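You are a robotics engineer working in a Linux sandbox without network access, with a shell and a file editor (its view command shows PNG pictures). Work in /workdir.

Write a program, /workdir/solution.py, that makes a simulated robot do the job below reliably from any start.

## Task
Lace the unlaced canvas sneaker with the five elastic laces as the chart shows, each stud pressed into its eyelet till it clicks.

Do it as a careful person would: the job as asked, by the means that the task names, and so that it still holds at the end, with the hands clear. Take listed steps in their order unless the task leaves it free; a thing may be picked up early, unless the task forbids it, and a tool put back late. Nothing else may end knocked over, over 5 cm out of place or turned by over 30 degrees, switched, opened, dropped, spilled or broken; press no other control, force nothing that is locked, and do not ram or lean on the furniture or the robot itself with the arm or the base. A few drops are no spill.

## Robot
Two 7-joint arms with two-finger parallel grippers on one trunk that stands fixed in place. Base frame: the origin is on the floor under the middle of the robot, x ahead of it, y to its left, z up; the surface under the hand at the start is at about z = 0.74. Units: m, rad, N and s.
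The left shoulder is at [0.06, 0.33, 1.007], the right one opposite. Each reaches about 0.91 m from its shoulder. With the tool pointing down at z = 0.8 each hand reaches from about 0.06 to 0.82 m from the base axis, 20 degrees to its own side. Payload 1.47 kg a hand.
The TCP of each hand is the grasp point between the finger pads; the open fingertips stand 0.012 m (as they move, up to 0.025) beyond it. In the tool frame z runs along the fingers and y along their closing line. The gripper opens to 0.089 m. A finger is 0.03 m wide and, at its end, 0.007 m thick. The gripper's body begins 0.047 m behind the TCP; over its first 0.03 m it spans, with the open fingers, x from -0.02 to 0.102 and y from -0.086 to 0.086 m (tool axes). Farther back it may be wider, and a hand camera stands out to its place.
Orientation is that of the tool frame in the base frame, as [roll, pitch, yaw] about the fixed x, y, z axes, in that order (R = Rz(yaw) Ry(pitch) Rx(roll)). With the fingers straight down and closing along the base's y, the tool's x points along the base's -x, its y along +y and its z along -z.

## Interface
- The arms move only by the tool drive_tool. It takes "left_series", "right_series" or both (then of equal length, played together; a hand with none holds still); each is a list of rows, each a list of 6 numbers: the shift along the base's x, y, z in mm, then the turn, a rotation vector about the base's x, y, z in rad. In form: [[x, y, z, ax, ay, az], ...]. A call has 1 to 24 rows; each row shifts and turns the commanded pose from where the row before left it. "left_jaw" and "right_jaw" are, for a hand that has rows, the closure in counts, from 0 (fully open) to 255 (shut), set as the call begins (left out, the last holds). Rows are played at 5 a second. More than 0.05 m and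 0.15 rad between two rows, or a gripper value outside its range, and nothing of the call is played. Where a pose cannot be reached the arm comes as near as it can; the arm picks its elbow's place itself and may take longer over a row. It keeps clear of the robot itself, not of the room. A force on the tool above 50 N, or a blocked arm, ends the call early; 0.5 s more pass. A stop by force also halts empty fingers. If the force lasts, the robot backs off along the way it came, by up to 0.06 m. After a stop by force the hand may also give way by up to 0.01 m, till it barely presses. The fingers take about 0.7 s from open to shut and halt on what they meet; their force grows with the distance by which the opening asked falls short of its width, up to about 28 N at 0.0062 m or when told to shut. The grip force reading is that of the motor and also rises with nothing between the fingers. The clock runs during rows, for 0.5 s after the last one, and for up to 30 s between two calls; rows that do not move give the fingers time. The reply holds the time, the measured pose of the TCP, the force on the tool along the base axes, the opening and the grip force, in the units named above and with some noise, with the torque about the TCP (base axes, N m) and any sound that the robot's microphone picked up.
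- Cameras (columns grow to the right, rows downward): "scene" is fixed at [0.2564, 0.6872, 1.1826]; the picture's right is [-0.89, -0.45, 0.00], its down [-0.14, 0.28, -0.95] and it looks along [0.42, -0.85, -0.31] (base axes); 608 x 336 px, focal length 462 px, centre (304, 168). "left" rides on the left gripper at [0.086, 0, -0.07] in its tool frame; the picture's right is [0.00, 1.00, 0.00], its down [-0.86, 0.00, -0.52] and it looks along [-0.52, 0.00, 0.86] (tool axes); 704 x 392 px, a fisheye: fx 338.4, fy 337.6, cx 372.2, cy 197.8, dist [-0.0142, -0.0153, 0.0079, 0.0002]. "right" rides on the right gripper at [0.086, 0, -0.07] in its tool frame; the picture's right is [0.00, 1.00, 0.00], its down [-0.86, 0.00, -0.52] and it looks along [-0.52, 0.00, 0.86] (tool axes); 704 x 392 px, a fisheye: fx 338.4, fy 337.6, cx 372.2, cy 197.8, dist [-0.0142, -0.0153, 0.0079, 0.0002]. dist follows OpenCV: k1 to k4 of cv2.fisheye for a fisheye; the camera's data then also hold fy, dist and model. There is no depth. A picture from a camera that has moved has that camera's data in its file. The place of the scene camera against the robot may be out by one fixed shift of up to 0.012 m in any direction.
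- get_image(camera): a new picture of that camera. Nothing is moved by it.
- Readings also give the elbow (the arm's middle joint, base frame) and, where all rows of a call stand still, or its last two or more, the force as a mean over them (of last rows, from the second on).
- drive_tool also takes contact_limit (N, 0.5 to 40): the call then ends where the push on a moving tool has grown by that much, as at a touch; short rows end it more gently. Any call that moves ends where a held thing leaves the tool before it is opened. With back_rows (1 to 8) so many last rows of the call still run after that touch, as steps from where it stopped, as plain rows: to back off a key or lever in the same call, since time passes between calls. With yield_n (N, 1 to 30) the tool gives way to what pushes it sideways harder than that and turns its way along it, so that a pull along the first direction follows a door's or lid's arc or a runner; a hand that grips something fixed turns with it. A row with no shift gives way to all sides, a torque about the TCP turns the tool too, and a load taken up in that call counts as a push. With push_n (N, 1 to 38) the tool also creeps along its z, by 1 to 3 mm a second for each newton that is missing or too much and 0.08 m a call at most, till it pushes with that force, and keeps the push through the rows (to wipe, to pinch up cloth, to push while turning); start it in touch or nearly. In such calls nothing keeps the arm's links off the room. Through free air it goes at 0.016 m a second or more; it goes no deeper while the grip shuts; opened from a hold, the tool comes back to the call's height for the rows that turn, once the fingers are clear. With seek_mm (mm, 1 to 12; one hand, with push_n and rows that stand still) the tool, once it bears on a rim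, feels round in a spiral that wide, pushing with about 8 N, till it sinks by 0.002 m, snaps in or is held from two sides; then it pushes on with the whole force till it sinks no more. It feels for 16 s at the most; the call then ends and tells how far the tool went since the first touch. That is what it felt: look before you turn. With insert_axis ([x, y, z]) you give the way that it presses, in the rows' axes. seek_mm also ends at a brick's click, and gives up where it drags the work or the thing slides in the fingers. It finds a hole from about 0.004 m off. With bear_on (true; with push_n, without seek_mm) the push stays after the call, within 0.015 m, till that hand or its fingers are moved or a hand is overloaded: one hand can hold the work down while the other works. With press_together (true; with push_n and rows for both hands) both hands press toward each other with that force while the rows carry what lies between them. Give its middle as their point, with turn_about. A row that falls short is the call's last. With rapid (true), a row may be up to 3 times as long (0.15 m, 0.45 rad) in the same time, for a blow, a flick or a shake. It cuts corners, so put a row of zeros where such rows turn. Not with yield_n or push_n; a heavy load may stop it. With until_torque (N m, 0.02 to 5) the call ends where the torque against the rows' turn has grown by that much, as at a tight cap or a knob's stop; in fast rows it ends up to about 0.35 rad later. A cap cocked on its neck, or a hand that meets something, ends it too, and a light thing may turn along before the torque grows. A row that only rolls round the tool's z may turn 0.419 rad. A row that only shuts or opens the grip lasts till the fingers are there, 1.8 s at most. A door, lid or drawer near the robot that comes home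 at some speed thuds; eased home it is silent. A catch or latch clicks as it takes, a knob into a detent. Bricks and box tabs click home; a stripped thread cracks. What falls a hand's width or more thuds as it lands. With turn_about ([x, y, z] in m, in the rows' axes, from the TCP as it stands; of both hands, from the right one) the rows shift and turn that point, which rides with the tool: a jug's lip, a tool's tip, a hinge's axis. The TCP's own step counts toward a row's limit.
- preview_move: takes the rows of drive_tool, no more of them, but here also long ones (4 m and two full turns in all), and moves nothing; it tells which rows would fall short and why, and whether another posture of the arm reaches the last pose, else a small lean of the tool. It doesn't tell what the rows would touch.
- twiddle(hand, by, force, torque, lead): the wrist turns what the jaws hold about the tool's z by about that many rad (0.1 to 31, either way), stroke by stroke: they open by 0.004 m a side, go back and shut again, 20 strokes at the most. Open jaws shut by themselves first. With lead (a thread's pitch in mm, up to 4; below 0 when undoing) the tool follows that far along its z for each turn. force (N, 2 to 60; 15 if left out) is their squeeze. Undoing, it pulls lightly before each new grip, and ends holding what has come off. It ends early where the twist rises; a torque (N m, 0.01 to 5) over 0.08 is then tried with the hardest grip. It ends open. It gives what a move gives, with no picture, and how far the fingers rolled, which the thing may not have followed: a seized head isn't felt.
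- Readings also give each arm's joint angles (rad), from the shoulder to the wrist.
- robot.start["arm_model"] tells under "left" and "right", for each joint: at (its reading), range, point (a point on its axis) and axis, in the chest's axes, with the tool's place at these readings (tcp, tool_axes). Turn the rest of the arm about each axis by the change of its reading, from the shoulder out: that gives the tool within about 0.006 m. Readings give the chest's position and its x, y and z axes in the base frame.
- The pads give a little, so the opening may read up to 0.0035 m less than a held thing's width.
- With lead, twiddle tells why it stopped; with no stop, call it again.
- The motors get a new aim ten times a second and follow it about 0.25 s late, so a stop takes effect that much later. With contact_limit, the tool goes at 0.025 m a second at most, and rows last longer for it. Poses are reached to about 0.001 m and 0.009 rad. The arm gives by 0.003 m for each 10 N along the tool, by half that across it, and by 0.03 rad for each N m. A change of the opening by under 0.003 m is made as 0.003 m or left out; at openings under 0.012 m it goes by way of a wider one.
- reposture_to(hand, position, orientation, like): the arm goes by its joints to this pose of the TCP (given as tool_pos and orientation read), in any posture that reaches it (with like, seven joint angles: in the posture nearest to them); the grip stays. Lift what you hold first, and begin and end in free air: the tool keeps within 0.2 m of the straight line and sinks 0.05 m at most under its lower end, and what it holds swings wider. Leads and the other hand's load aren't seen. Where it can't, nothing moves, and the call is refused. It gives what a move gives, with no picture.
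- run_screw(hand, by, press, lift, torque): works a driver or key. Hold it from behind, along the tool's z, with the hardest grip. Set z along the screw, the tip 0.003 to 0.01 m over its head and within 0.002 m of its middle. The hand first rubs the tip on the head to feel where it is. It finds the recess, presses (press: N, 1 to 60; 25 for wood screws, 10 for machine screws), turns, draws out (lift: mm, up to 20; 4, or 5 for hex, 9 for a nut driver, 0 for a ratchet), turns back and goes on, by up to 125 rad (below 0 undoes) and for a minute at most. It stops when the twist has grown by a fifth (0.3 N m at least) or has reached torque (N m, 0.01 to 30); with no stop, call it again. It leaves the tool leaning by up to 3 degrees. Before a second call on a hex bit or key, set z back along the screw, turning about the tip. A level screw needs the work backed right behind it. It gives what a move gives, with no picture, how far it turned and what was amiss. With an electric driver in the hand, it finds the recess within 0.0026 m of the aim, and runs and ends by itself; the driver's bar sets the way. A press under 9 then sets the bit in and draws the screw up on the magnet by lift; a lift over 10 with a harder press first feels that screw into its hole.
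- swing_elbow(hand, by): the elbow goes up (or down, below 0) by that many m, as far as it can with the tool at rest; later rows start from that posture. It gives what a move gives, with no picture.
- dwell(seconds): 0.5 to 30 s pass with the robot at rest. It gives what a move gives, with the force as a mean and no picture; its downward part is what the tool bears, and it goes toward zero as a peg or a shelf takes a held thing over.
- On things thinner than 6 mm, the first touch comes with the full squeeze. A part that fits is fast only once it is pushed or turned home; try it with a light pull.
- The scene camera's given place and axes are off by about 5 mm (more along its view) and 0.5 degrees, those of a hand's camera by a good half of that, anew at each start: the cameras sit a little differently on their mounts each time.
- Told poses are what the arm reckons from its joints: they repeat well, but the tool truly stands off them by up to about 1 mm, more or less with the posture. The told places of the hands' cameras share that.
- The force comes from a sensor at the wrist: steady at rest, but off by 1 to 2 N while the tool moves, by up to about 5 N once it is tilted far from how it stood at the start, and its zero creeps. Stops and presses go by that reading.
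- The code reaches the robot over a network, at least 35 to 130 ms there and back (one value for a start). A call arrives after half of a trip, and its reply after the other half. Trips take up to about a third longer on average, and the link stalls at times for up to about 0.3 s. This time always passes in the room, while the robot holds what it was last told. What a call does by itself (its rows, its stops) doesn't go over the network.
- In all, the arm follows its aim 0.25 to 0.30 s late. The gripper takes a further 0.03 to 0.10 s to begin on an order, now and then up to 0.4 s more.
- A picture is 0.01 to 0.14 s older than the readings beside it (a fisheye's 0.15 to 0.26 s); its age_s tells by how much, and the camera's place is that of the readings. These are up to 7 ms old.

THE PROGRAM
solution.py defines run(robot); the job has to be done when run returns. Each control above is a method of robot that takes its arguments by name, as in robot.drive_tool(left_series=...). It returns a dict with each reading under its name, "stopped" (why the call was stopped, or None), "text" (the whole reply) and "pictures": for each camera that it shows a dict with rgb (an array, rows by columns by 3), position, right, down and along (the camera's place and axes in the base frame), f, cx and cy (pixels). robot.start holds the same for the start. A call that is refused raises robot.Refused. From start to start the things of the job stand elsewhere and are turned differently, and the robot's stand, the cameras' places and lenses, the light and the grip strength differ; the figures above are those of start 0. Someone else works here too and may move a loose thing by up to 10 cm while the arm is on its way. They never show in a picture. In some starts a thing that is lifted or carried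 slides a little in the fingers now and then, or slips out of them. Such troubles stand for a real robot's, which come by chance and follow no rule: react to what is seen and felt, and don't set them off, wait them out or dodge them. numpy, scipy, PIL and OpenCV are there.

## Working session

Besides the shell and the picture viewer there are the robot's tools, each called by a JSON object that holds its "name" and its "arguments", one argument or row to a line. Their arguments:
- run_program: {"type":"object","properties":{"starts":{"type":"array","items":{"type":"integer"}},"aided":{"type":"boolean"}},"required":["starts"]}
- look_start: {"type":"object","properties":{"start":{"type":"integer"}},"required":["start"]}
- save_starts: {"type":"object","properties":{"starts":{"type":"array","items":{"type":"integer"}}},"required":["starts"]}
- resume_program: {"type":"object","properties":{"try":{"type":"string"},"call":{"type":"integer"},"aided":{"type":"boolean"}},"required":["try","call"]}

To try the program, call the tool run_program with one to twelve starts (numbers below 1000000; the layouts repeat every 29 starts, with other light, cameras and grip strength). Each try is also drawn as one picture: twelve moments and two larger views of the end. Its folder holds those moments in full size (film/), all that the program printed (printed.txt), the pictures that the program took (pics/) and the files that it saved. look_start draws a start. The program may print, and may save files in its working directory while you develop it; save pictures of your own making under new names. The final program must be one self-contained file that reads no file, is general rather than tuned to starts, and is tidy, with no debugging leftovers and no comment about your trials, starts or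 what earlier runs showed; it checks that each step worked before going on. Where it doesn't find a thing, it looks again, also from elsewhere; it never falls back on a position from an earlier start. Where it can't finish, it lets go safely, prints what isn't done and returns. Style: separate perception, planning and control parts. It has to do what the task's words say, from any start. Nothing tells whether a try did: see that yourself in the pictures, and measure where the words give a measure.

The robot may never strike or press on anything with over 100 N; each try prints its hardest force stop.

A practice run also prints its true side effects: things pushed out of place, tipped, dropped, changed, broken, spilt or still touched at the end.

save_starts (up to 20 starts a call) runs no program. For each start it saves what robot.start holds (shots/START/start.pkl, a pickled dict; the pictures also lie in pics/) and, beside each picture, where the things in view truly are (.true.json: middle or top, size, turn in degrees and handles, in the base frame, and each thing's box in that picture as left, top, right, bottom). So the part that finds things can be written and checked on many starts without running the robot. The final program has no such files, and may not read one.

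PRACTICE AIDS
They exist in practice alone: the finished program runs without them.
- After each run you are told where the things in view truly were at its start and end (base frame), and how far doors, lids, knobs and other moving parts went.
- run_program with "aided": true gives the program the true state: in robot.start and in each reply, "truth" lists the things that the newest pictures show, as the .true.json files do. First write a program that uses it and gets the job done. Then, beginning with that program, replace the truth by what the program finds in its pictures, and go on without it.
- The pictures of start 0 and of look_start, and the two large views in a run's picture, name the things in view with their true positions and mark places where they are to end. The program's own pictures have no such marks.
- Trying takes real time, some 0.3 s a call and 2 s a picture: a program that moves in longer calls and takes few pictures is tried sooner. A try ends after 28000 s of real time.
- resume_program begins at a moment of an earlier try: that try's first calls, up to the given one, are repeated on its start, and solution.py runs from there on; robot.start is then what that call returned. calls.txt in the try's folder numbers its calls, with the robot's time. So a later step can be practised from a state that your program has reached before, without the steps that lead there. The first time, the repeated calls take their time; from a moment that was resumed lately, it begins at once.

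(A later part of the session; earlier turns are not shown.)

{"name": "run_program", "arguments": {
  "starts": [401,402,403,404,405,406,407,408,409,410,411,412]
}}

```text
start 401: the program ran to its end; ended at 542 s after 376 calls; force stops 0; side effects: none; picture: runs/044_start401/film.png
truly, at the start (base frame, m): elastic lace middle [0.614, 0.106, 0.758]; lace stud middle [0.6, 0.13, 0.757], turned -80.0 degrees; lace stud middle [0.609, 0.079, 0.757], turned -80.0 degrees; elastic lace middle [0.648, 0.112, 0.758]; lace stud middle [0.633, 0.136, 0.757], turned -80.0 degrees; lace stud middle [0.642, 0.085, 0.757], turned -80.0 degrees; elastic lace middle [0.681, 0.118, 0.758]; lace stud middle [0.667, 0.142, 0.757], turned -80.0 degrees; lace stud middle [0.676, 0.091, 0.757], turned -80.0 degrees; elastic lace middle [0.714, 0.124, 0.758]; lace stud middle [0.7, 0.148, 0.757], turned -80.0 degrees; lace stud middle [0.709, 0.097, 0.757], turned -80.0 degrees; elastic lace middle [0.748, 0.13, 0.758]; lace stud middle [0.734, 0.154, 0.757], turned -80.0 degrees; lace stud middle [0.743, 0.103, 0.757], turned -80.0 degrees; unlaced canvas sneaker middle [0.646, -0.07, 0.781], turned -100.0 degrees
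truly, at the end (base frame, m): elastic lace middle [0.707, -0.082, 0.798]; lace stud middle [0.709, -0.056, 0.8], turned -44.0 degrees; lace stud middle [0.7, -0.106, 0.799], turned -65.0 degrees; elastic lace middle [0.677, -0.077, 0.799]; lace stud middle [0.69, -0.053, 0.803], turned -45.0 degrees; lace stud middle [0.662, -0.1, 0.806], turned -55.0 degrees; elastic lace middle [0.682, -0.076, 0.8]; lace stud middle [0.671, -0.049, 0.806], turned -55.0 degrees; lace stud middle [0.681, -0.103, 0.803], turned -67.0 degrees; elastic lace middle [0.639, -0.071, 0.805]; lace stud middle [0.652, -0.046, 0.809], turned -64.0 degrees; lace stud middle [0.624, -0.093, 0.812], turned -85.0 degrees; elastic lace middle [0.64, -0.071, 0.807]; lace stud middle [0.633, -0.043, 0.812], turned -65.0 degrees; lace stud middle [0.643, -0.097, 0.809], turned -96.0 degrees; unlaced canvas sneaker middle [0.645, -0.07, 0.781], turned -99.0 degrees
All five laces are in, and each stud has clicked.

start 402: the program ran to its end; ended at 532 s after 367 calls; force stops 0; side effects: none; picture: runs/044_start402/film.png
truly, at the start (base frame, m): elastic lace middle [0.502, 0.041, 0.758]; lace stud middle [0.48, 0.058, 0.757], turned -57.0 degrees; lace stud middle [0.508, 0.014, 0.757], turned -57.0 degrees; elastic lace middle [0.53, 0.06, 0.758]; lace stud middle [0.508, 0.076, 0.757], turned -57.0 degrees; lace stud middle [0.536, 0.033, 0.757], turned -57.0 degrees; elastic lace middle [0.559, 0.078, 0.758]; lace stud middle [0.537, 0.095, 0.757], turned -57.0 degrees; lace stud middle [0.565, 0.051, 0.757], turned -57.0 degrees; elastic lace middle [0.588, 0.097, 0.758]; lace stud middle [0.565, 0.113, 0.757], turned -57.0 degrees; lace stud middle [0.593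, 0.069, 0.757], turned -57.0 degrees; elastic lace middle [0.616, 0.115, 0.758]; lace stud middle [0.594, 0.131, 0.757], turned -57.0 degrees; lace stud middle [0.622, 0.088, 0.757], turned -57.0 degrees; unlaced canvas sneaker middle [0.664, -0.146, 0.781], turned -76.0 degrees
truly, at the end (base frame, m): elastic lace middle [0.724, -0.134, 0.798]; lace stud middle [0.716, -0.108, 0.8], turned -32.0 degrees; lace stud middle [0.728, -0.158, 0.799], turned -48.0 degrees; elastic lace middle [0.695, -0.14, 0.799]; lace stud middle [0.697, -0.113, 0.803], turned -42.0 degrees; lace stud middle [0.69, -0.167, 0.806], turned -46.0 degrees; elastic lace middle [0.695, -0.14, 0.802]; lace stud middle [0.678, -0.117, 0.806], turned -39.0 degrees; lace stud middle [0.709, -0.162, 0.803], turned -49.0 degrees; elastic lace middle [0.657, -0.15, 0.805]; lace stud middle [0.659, -0.122, 0.809], turned -40.0 degrees; lace stud middle [0.653, -0.176, 0.812], turned -48.0 degrees; elastic lace middle [0.656, -0.149, 0.808]; lace stud middle [0.64, -0.126, 0.812], turned -38.0 degrees; lace stud middle [0.671, -0.172, 0.809], turned -49.0 degrees; lace holder middle [0.556, 0.076, 0.748], turned -57.0 degrees
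All five laces are in, and each stud has clicked.

start 403: the program ran to its end; ended at 519 s after 359 calls; force stops 0; side effects: none; picture: runs/044_start403/film.png
truly, at the start (base frame, m): elastic lace middle [0.658, 0.126, 0.758]; lace stud middle [0.657, 0.154, 0.757], turned -109.0 degrees; lace stud middle [0.64, 0.105, 0.757], turned -109.0 degrees; elastic lace middle [0.69, 0.115, 0.758]; lace stud middle [0.69, 0.143, 0.757], turned -109.0 degrees; lace stud middle [0.672, 0.094, 0.757], turned -109.0 degrees; elastic lace middle [0.722, 0.104, 0.758]; lace stud middle [0.722, 0.131, 0.757], turned -109.0 degrees; lace stud middle [0.704, 0.082, 0.757], turned -109.0 degrees; elastic lace middle [0.754, 0.092, 0.758]; elastic lace middle [0.786, 0.081, 0.758]; unlaced canvas sneaker middle [0.632, -0.109, 0.781], turned -110.0 degrees; laced canvas sneaker middle [0.74, -0.312, 0.781], turned -94.0 degrees; lace holder middle [0.719, 0.105, 0.748], turned -109.0 degrees
truly, at the end (base frame, m): elastic lace middle [0.689, -0.132, 0.798]; lace stud middle [0.696, -0.107, 0.8], turned -123.0 degrees; lace stud middle [0.679, -0.155, 0.8], turned -163.0 degrees; elastic lace middle [0.661, -0.122, 0.799]; lace stud middle [0.678, -0.1, 0.803], turned -114.0 degrees; lace stud middle [0.642, -0.142, 0.806], turned -144.0 degrees; elastic lace middle [0.666, -0.121, 0.8]; lace stud middle [0.66, -0.094, 0.806], turned -111.0 degrees; lace stud middle [0.661, -0.148, 0.803], turned -154.0 degrees; elastic lace middle [0.625, -0.108, 0.805]; lace stud middle [0.641, -0.087, 0.809], turned -123.0 degrees; lace stud middle [0.606, -0.129, 0.812], turned -154.0 degrees; elastic lace middle [0.63, -0.108, 0.806]; lace stud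 middle [0.623, -0.08, 0.812], turned -124.0 degrees; lace stud middle [0.624, -0.135, 0.809], turned -154.0 degrees; unlaced canvas sneaker middle [0.631, -0.109, 0.781], turned -110.0 degrees
All five laces are in, and each stud has clicked.

start 404: the program ran to its end; ended at 541 s after 385 calls; force stops 0; side effects: none; picture: runs/044_start404/film.png
truly, at the start (base frame, m): elastic lace middle [0.657, -0.006, 0.758]; lace stud middle [0.636, 0.012, 0.757], turned -61.0 degrees; lace stud middle [0.661, -0.033, 0.757], turned -61.0 degrees; elastic lace middle [0.687, 0.011, 0.758]; lace stud middle [0.666, 0.029, 0.757], turned -61.0 degrees; lace stud middle [0.691, -0.017, 0.757], turned -61.0 degrees; elastic lace middle [0.717, 0.027, 0.758]; lace stud middle [0.696, 0.045, 0.757], turned -61.0 degrees; elastic lace middle [0.747, 0.044, 0.758]; lace stud middle [0.725, 0.062, 0.757], turned -61.0 degrees; lace stud middle [0.751, 0.016, 0.757], turned -61.0 degrees; elastic lace middle [0.776, 0.06, 0.758]; lace stud middle [0.755, 0.078, 0.757], turned -61.0 degrees; lace stud middle [0.78, 0.033, 0.757], turned -61.0 degrees; unlaced canvas sneaker middle [0.684, -0.148, 0.781], turned -82.0 degrees; laced canvas sneaker middle [0.74, -0.312, 0.781], turned -94.0 degrees
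truly, at the end (base frame, m): elastic lace middle [0.745, -0.142, 0.798]; lace stud middle [0.739, -0.116, 0.8], turned -36.0 degrees; lace stud middle [0.746, -0.166, 0.799], turned -36.0 degrees; elastic lace middle [0.715, -0.146, 0.799]; lace stud middle [0.72, -0.118, 0.803], turned -27.0 degrees; lace stud middle [0.708, -0.172, 0.806], turned -27.0 degrees; elastic lace middle [0.717, -0.145, 0.801]; lace stud middle [0.701, -0.121, 0.806], turned -37.0 degrees; lace stud middle [0.727, -0.169, 0.803], turned -37.0 degrees; elastic lace middle [0.677, -0.152, 0.805]; lace stud middle [0.682, -0.124, 0.809], turned -37.0 degrees; lace stud middle [0.67, -0.177, 0.812], turned -48.0 degrees; elastic lace middle [0.681, -0.148, 0.806]; lace stud middle [0.662, -0.127, 0.812], turned -47.0 degrees; lace stud middle [0.689, -0.175, 0.809], turned -57.0 degrees; unlaced canvas sneaker middle [0.683, -0.148, 0.781], turned -82.0 degrees
All five laces are in, and each stud has clicked.

start 405: the program ran to its end; ended at 548 s after 373 calls; force stops 0; side effects: none; picture: runs/044_start405/film.png
truly, at the start (base frame, m): elastic lace middle [0.581, 0.093, 0.758]; lace stud middle [0.577, 0.121, 0.757], turned -103.0 degrees; lace stud middle [0.565, 0.07, 0.757], turned -103.0 degrees; elastic lace middle [0.614, 0.085, 0.758]; lace stud middle [0.611, 0.113, 0.757], turned -103.0 degrees; lace stud middle [0.598, 0.062, 0.757], turned -103.0 degrees; elastic lace middle [0.647, 0.077, 0.758]; lace stud middle [0.644, 0.105, 0.757], turned -103.0 degrees; lace stud middle [0.631, 0.054, 0.757], turned -103.0 degrees; elastic lace middle [0.68, 0.069, 0.758]; lace stud middle [0.677, 0.097, 0.757], turned -103.0 degrees; lace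 stud middle [0.665, 0.046, 0.757], turned -103.0 degrees; elastic lace middle [0.713, 0.061, 0.758]; lace stud middle [0.71, 0.089, 0.757], turned -103.0 degrees; lace stud middle [0.698, 0.038, 0.757], turned -103.0 degrees; unlaced canvas sneaker middle [0.642, -0.075, 0.781], turned -95.0 degrees
truly, at the end (base frame, m): elastic lace middle [0.703, -0.081, 0.798]; lace stud middle [0.703, -0.055, 0.8], turned -63.0 degrees; lace stud middle [0.7, -0.106, 0.8], turned -95.0 degrees; elastic lace middle [0.674, -0.079, 0.799]; lace stud middle [0.684, -0.053, 0.803], turned -53.0 degrees; lace stud middle [0.661, -0.103, 0.806], turned -74.0 degrees; elastic lace middle [0.674, -0.078, 0.802]; lace stud middle [0.665, -0.052, 0.807], turned -53.0 degrees; lace stud middle [0.68, -0.104, 0.803], turned -64.0 degrees; elastic lace middle [0.634, -0.076, 0.805]; lace stud middle [0.646, -0.05, 0.81], turned -53.0 degrees; lace stud middle [0.622, -0.1, 0.812], turned -63.0 degrees; elastic lace middle [0.631, -0.075, 0.806]; lace stud middle [0.626, -0.049, 0.812], turned -53.0 degrees; lace stud middle [0.642, -0.101, 0.809], turned -53.0 degrees; unlaced canvas sneaker middle [0.642, -0.074, 0.781], turned -94.0 degrees
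All five laces are in, and each stud has clicked.

start 406: the program ran to its end; ended at 562 s after 379 calls; force stops 0; side effects: none; picture: runs/044_start406/film.png
truly, at the start (base frame, m): elastic lace middle [0.585, 0.051, 0.758]; lace stud middle [0.571, 0.075, 0.757], turned -80.0 degrees; lace stud middle [0.58, 0.024, 0.757], turned -80.0 degrees; elastic lace middle [0.619, 0.057, 0.758]; lace stud middle [0.605, 0.081, 0.757], turned -80.0 degrees; lace stud middle [0.614, 0.03, 0.757], turned -80.0 degrees; elastic lace middle [0.652, 0.063, 0.758]; lace stud middle [0.638, 0.087, 0.757], turned -80.0 degrees; lace stud middle [0.647, 0.036, 0.757], turned -80.0 degrees; elastic lace middle [0.686, 0.069, 0.758]; lace stud middle [0.681, 0.042, 0.757], turned -80.0 degrees; elastic lace middle [0.719, 0.075, 0.758]; lace stud middle [0.714, 0.048, 0.757], turned -80.0 degrees; unlaced canvas sneaker middle [0.707, -0.128, 0.781], turned -106.0 degrees; lace holder middle [0.649, 0.062, 0.748], turned -80.0 degrees; laced canvas sneaker middle [0.74, -0.312, 0.781], turned -94.0 degrees
truly, at the end (base frame, m): elastic lace middle [0.765, -0.147, 0.798]; lace stud middle [0.771, -0.121, 0.8], turned -51.0 degrees; lace stud middle [0.757, -0.17, 0.8], turned -71.0 degrees; elastic lace middle [0.737, -0.138, 0.799]; lace stud middle [0.752, -0.116, 0.803], turned -50.0 degrees; lace stud middle [0.72, -0.16, 0.806], turned -60.0 degrees; elastic lace middle [0.736, -0.138, 0.802]; lace stud middle [0.734, -0.111, 0.806], turned -50.0 degrees; lace stud middle [0.739, -0.165, 0.803], turned -60.0 degrees; elastic lace middle [0.699, -0.128, 0.805]; lace stud middle [0.715, -0.105, 0.809], turned -49.0 degrees; lace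 stud middle [0.683, -0.15, 0.813], turned -60.0 degrees; elastic lace middle [0.705, -0.127, 0.806]; lace stud middle [0.696, -0.1, 0.812], turned -71.0 degrees; lace stud middle [0.701, -0.154, 0.809], turned -74.0 degrees; unlaced canvas sneaker middle [0.706, -0.128, 0.781], turned -106.0 degrees
All five laces are in, and each stud has clicked.

start 407: the program ran to its end; ended at 534 s after 366 calls; force stops 0; side effects: none; picture: runs/044_start407/film.png
truly, at the start (base frame, m): elastic lace middle [0.66, 0.103, 0.758]; lace stud middle [0.654, 0.13, 0.757], turned -98.0 degrees; lace stud middle [0.647, 0.079, 0.757], turned -98.0 degrees; elastic lace middle [0.694, 0.098, 0.758]; lace stud middle [0.688, 0.125, 0.757], turned -98.0 degrees; lace stud middle [0.68, 0.074, 0.757], turned -98.0 degrees; lace stud middle [0.721, 0.12, 0.757], turned -98.0 degrees; lace stud middle [0.755, 0.115, 0.757], turned -98.0 degrees; unlaced canvas sneaker middle [0.662, -0.073, 0.781], turned -83.0 degrees; laced canvas sneaker middle [0.74, -0.312, 0.781], turned -94.0 degrees
truly, at the end (base frame, m): elastic lace middle [0.723, -0.068, 0.798]; lace stud middle [0.718, -0.042, 0.8], turned -46.0 degrees; lace stud middle [0.724, -0.093, 0.8], turned -88.0 degrees; elastic lace middle [0.693, -0.071, 0.799]; lace stud middle [0.699, -0.044, 0.803], turned -48.0 degrees; lace stud middle [0.686, -0.097, 0.806], turned -67.0 degrees; elastic lace middle [0.698, -0.069, 0.8]; lace stud middle [0.68, -0.047, 0.807], turned -47.0 degrees; lace stud middle [0.705, -0.095, 0.803], turned -67.0 degrees; elastic lace middle [0.655, -0.075, 0.805]; lace stud middle [0.661, -0.049, 0.81], turned -76.0 degrees; lace stud middle [0.648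, -0.102, 0.812], turned -67.0 degrees; elastic lace middle [0.659, -0.074, 0.806]; lace stud middle [0.641, -0.051, 0.812], turned -56.0 degrees; lace stud middle [0.667, -0.1, 0.81], turned -57.0 degrees; unlaced canvas sneaker middle [0.661, -0.073, 0.781], turned -83.0 degrees
All five laces are in, and each stud has clicked.

start 408: the program ran to its end; ended at 550 s after 377 calls; force stops 0; side effects: none; picture: runs/044_start408/film.png
truly, at the start (base frame, m): elastic lace middle [0.634, 0.112, 0.758]; lace stud middle [0.627, 0.138, 0.757], turned -96.0 degrees; lace stud middle [0.621, 0.087, 0.757], turned -96.0 degrees; elastic lace middle [0.668, 0.108, 0.758]; lace stud middle [0.661, 0.135, 0.757], turned -96.0 degrees; lace stud middle [0.655, 0.083, 0.757], turned -96.0 degrees; elastic lace middle [0.702, 0.104, 0.758]; lace stud middle [0.695, 0.131, 0.757], turned -96.0 degrees; lace stud middle [0.689, 0.079, 0.757], turned -96.0 degrees; elastic lace middle [0.735, 0.1, 0.758]; lace stud middle [0.728, 0.127, 0.757], turned -96.0 degrees; lace stud middle [0.723, 0.075, 0.757], turned -96.0 degrees; lace stud middle [0.762, 0.123, 0.757], turned -96.0 degrees; lace stud middle [0.756, 0.072, 0.757], turned -96.0 degrees; lace holder middle [0.698, 0.104, 0.748], turned -96.0 degrees; unlaced canvas sneaker middle [0.648, -0.087, 0.781], turned -72.0 degrees
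truly, at the end (base frame, m): elastic lace middle [0.707, -0.07, 0.798]; lace stud middle [0.697, -0.045, 0.799], turned -82.0 degrees; lace stud middle [0.713, -0.094, 0.8], turned -93.0 degrees; elastic lace middle [0.679, -0.079, 0.799]; lace stud middle [0.678, -0.051, 0.803], turned -34.0 degrees; lace stud middle [0.676, -0.106, 0.806], turned -66.0 degrees; elastic lace middle [0.679, -0.078, 0.801]; lace stud middle [0.66, -0.057, 0.806], turned -36.0 degrees; lace stud middle [0.694, -0.1, 0.803], turned -66.0 degrees; elastic lace middle [0.641, -0.091, 0.805]; lace stud middle [0.642, -0.063, 0.809], turned -33.0 degrees; lace stud middle [0.639, -0.118, 0.812], turned -65.0 degrees; elastic lace middle [0.641, -0.09, 0.807]; lace stud middle [0.623, -0.069, 0.812], turned -43.0 degrees; lace stud middle [0.657, -0.112, 0.809], turned -66.0 degrees; unlaced canvas sneaker middle [0.647, -0.087, 0.781], turned -72.0 degrees
All five laces are in, and each stud has clicked.

start 409: the program ran to its end; ended at 560 s after 386 calls; force stops 0; side effects: none; picture: runs/044_start409/film.png
truly, at the start (base frame, m): elastic lace middle [0.664, 0.085, 0.758]; lace stud middle [0.643, 0.103, 0.757], turned -60.0 degrees; lace stud middle [0.669, 0.058, 0.757], turned -60.0 degrees; elastic lace middle [0.694, 0.102, 0.758]; lace stud middle [0.672, 0.12, 0.757], turned -60.0 degrees; lace stud middle [0.698, 0.075, 0.757], turned -60.0 degrees; elastic lace middle [0.723, 0.119, 0.758]; lace stud middle [0.702, 0.137, 0.757], turned -60.0 degrees; lace stud middle [0.728, 0.092, 0.757], turned -60.0 degrees; elastic lace middle [0.753, 0.136, 0.758]; lace stud middle [0.731, 0.154, 0.757], turned -60.0 degrees; lace stud middle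 [0.757, 0.109, 0.757], turned -60.0 degrees; elastic lace middle [0.782, 0.153, 0.758]; lace stud middle [0.761, 0.171, 0.757], turned -60.0 degrees; lace stud middle [0.787, 0.125, 0.757], turned -60.0 degrees; unlaced canvas sneaker middle [0.702, -0.148, 0.781], turned -96.0 degrees
truly, at the end (base frame, m): elastic lace middle [0.763, -0.156, 0.798]; lace stud middle [0.764, -0.129, 0.8], turned -51.0 degrees; lace stud middle [0.759, -0.18, 0.8], turned -70.0 degrees; elastic lace middle [0.733, -0.153, 0.799]; lace stud middle [0.744, -0.127, 0.803], turned -60.0 degrees; lace stud middle [0.72, -0.176, 0.806], turned -67.0 degrees; elastic lace middle [0.738, -0.151, 0.8]; lace stud middle [0.725, -0.125, 0.806], turned -61.0 degrees; lace stud middle [0.739, -0.178, 0.803], turned -67.0 degrees; elastic lace middle [0.695, -0.149, 0.805]; lace stud middle [0.706, -0.123, 0.809], turned -61.0 degrees; lace stud middle [0.682, -0.172, 0.812], turned -67.0 degrees; elastic lace middle [0.7, -0.147, 0.806]; lace stud middle [0.687, -0.122, 0.812], turned -50.0 degrees; lace stud middle [0.701, -0.174, 0.809], turned -61.0 degrees; unlaced canvas sneaker middle [0.701, -0.147, 0.781], turned -96.0 degrees
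All five laces are in, and each stud has clicked.

start 410: the program ran to its end; ended at 507 s after 372 calls; force stops 0; side effects: none; picture: runs/044_start410/film.png
truly, at the start (base frame, m): elastic lace middle [0.622, 0.122, 0.758]; lace stud middle [0.624, 0.15, 0.757], turned -113.0 degrees; lace stud middle [0.603, 0.102, 0.757], turned -113.0 degrees; elastic lace middle [0.654, 0.108, 0.758]; lace stud middle [0.655, 0.136, 0.757], turned -113.0 degrees; lace stud middle [0.634, 0.088, 0.757], turned -113.0 degrees; elastic lace middle [0.685, 0.095, 0.758]; lace stud middle [0.686, 0.123, 0.757], turned -113.0 degrees; lace stud middle [0.665, 0.075, 0.757], turned -113.0 degrees; elastic lace middle [0.716, 0.081, 0.758]; lace stud middle [0.717, 0.109, 0.757], turned -113.0 degrees; lace stud middle [0.697, 0.061, 0.757], turned -113.0 degrees; elastic lace middle [0.747, 0.068, 0.758]; lace stud middle [0.748, 0.096, 0.757], turned -113.0 degrees; lace stud middle [0.728, 0.048, 0.757], turned -113.0 degrees; lace holder middle [0.682, 0.096, 0.748], turned -113.0 degrees
truly, at the end (base frame, m): elastic lace middle [0.714, -0.081, 0.798]; lace stud middle [0.706, -0.056, 0.8], turned -86.0 degrees; lace stud middle [0.717, -0.105, 0.8], turned -116.0 degrees; elastic lace middle [0.685, -0.087, 0.799]; lace stud middle [0.687, -0.06, 0.803], turned -85.0 degrees; lace stud middle [0.679, -0.114, 0.806], turned -107.0 degrees; elastic lace middle [0.689, -0.084, 0.8]; lace stud middle [0.668, -0.064, 0.806], turned -84.0 degrees; lace stud middle [0.698, -0.11, 0.803], turned -97.0 degrees; elastic lace middle [0.646, -0.096, 0.805]; lace stud middle [0.649, -0.068, 0.809], turned -83.0 degrees; lace stud middle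 [0.642, -0.122, 0.812], turned -86.0 degrees; elastic lace middle [0.65, -0.092, 0.806]; lace stud middle [0.63, -0.072, 0.813], turned -65.0 degrees; lace stud middle [0.66, -0.118, 0.809], turned -67.0 degrees; unlaced canvas sneaker middle [0.652, -0.092, 0.781], turned -78.0 degrees
All five laces are in, and each stud has clicked.

start 411: the program ran to its end; ended at 503 s after 368 calls; force stops 0; side effects: none; picture: runs/044_start411/film.png
truly, at the start (base frame, m): elastic lace middle [0.615, 0.113, 0.758]; lace stud middle [0.607, 0.14, 0.757], turned -93.0 degrees; lace stud middle [0.604, 0.088, 0.757], turned -93.0 degrees; elastic lace middle [0.649, 0.111, 0.758]; lace stud middle [0.641, 0.138, 0.757], turned -93.0 degrees; lace stud middle [0.638, 0.086, 0.757], turned -93.0 degrees; elastic lace middle [0.683, 0.109, 0.758]; lace stud middle [0.675, 0.136, 0.757], turned -93.0 degrees; lace stud middle [0.672, 0.084, 0.757], turned -93.0 degrees; elastic lace middle [0.717, 0.107, 0.758]; lace stud middle [0.709, 0.134, 0.757], turned -93.0 degrees; lace stud middle [0.706, 0.082, 0.757], turned -93.0 degrees; elastic lace middle [0.751, 0.105, 0.758]; lace stud middle [0.743, 0.132, 0.757], turned -93.0 degrees; lace stud middle [0.74, 0.08, 0.757], turned -93.0 degrees; unlaced canvas sneaker middle [0.637, -0.097, 0.781], turned -112.0 degrees
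truly, at the end (base frame, m): elastic lace middle [0.693, -0.122, 0.797]; lace stud middle [0.7, -0.097, 0.8], turned -62.0 degrees; lace stud middle [0.681, -0.144, 0.799], turned -90.0 degrees; elastic lace middle [0.665, -0.111, 0.799]; lace stud middle [0.682, -0.09, 0.803], turned -71.0 degrees; lace stud middle [0.646, -0.13, 0.806], turned -81.0 degrees; elastic lace middle [0.67, -0.111, 0.8]; lace stud middle [0.665, -0.083, 0.806], turned -70.0 degrees; lace stud middle [0.663, -0.137, 0.803], turned -90.0 degrees; elastic lace middle [0.629, -0.096, 0.805]; lace stud middle [0.647, -0.075, 0.809], turned -117.0 degrees; lace stud middle [0.61, -0.115, 0.812], turned -132.0 degrees; elastic lace middle [0.634, -0.096, 0.806]; lace stud middle [0.629, -0.068, 0.812], turned -119.0 degrees; lace stud middle [0.627, -0.123, 0.809], turned -150.0 degrees; unlaced canvas sneaker middle [0.636, -0.097, 0.781], turned -112.0 degrees
All five laces are in, and each stud has clicked.

start 412: the program ran to its end; ended at 551 s after 371 calls; force stops 0; side effects: none; picture: runs/044_start412/film.png
truly, at the start (base frame, m): elastic lace middle [0.621, 0.087, 0.758]; lace stud middle [0.599, 0.104, 0.757], turned -58.0 degrees; lace stud middle [0.626, 0.06, 0.757], turned -58.0 degrees; elastic lace middle [0.65, 0.105, 0.758]; lace stud middle [0.627, 0.122, 0.757], turned -58.0 degrees; lace stud middle [0.655, 0.078, 0.757], turned -58.0 degrees; elastic lace middle [0.678, 0.123, 0.758]; lace stud middle [0.656, 0.14, 0.757], turned -58.0 degrees; lace stud middle [0.684, 0.096, 0.757], turned -58.0 degrees; elastic lace middle [0.707, 0.141, 0.758]; lace stud middle [0.685, 0.158, 0.757], turned -58.0 degrees; lace stud middle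 [0.713, 0.114, 0.757], turned -58.0 degrees; elastic lace middle [0.736, 0.16, 0.758]; lace stud middle [0.714, 0.176, 0.757], turned -58.0 degrees; lace stud middle [0.741, 0.132, 0.757], turned -58.0 degrees; lace holder middle [0.676, 0.122, 0.748], turned -58.0 degrees
truly, at the end (base frame, m): elastic lace middle [0.739, -0.11, 0.798]; lace stud middle [0.735, -0.084, 0.8], turned -48.0 degrees; lace stud middle [0.74, -0.135, 0.8], turned -61.0 degrees; elastic lace middle [0.71, -0.113, 0.799]; lace stud middle [0.716, -0.086, 0.803], turned -48.0 degrees; lace stud middle [0.702, -0.138, 0.806], turned -57.0 degrees; elastic lace middle [0.709, -0.112, 0.802]; lace stud middle [0.697, -0.088, 0.807], turned -47.0 degrees; lace stud middle [0.721, -0.137, 0.803], turned -54.0 degrees; elastic lace middle [0.671, -0.116, 0.805]; lace stud middle [0.678, -0.089, 0.809], turned -48.0 degrees; lace stud middle [0.663, -0.142, 0.812], turned -57.0 degrees; elastic lace middle [0.671, -0.116, 0.808]; lace stud middle [0.658, -0.091, 0.812], turned -47.0 degrees; lace stud middle [0.682, -0.14, 0.809], turned -58.0 degrees; unlaced canvas sneaker middle [0.678, -0.114, 0.781], turned -85.0 degrees
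All five laces are in, and each stud has clicked.
```

```bash
cd /workdir; md5sum solution.py runs/044_start412/solution.py; ls runs/044_start412/film; grep -nE "note\(|pickle|open\(|truth|start [0-9]|trial run" solution.py; grep -il "thud\|stopped" runs/044*/calls.txt runs/044*/printed.txt; for d in runs/044*; do echo -n "$(grep -c get_image $d/calls.txt) "; done
```

```text
cd719886925a93b26191ba33c82cd1d8  solution.py
cd719886925a93b26191ba33c82cd1d8  runs/044_start412/solution.py
00_0s.png
01_26s.png
02_50s.png
03_86s.png
04_111s.png
05_138s.png
06_175s.png
07_218s.png
08_270s.png
09_374s.png
10_464s.png
11_551s.png
69 69 68 69 68 69 68 69 69 69 68 69 
```

View /workdir/runs/044_start412/film.png

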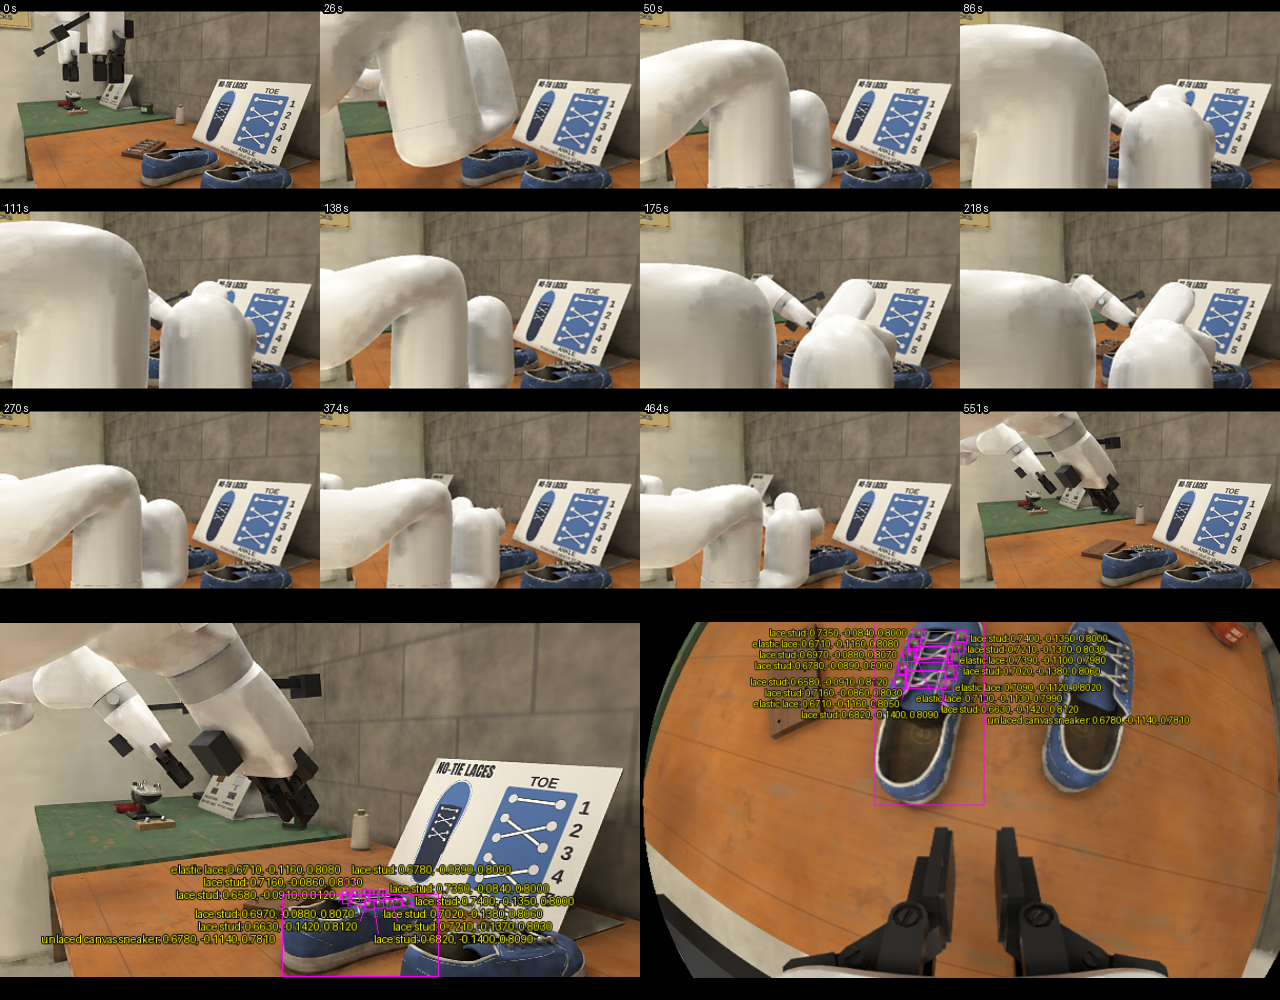

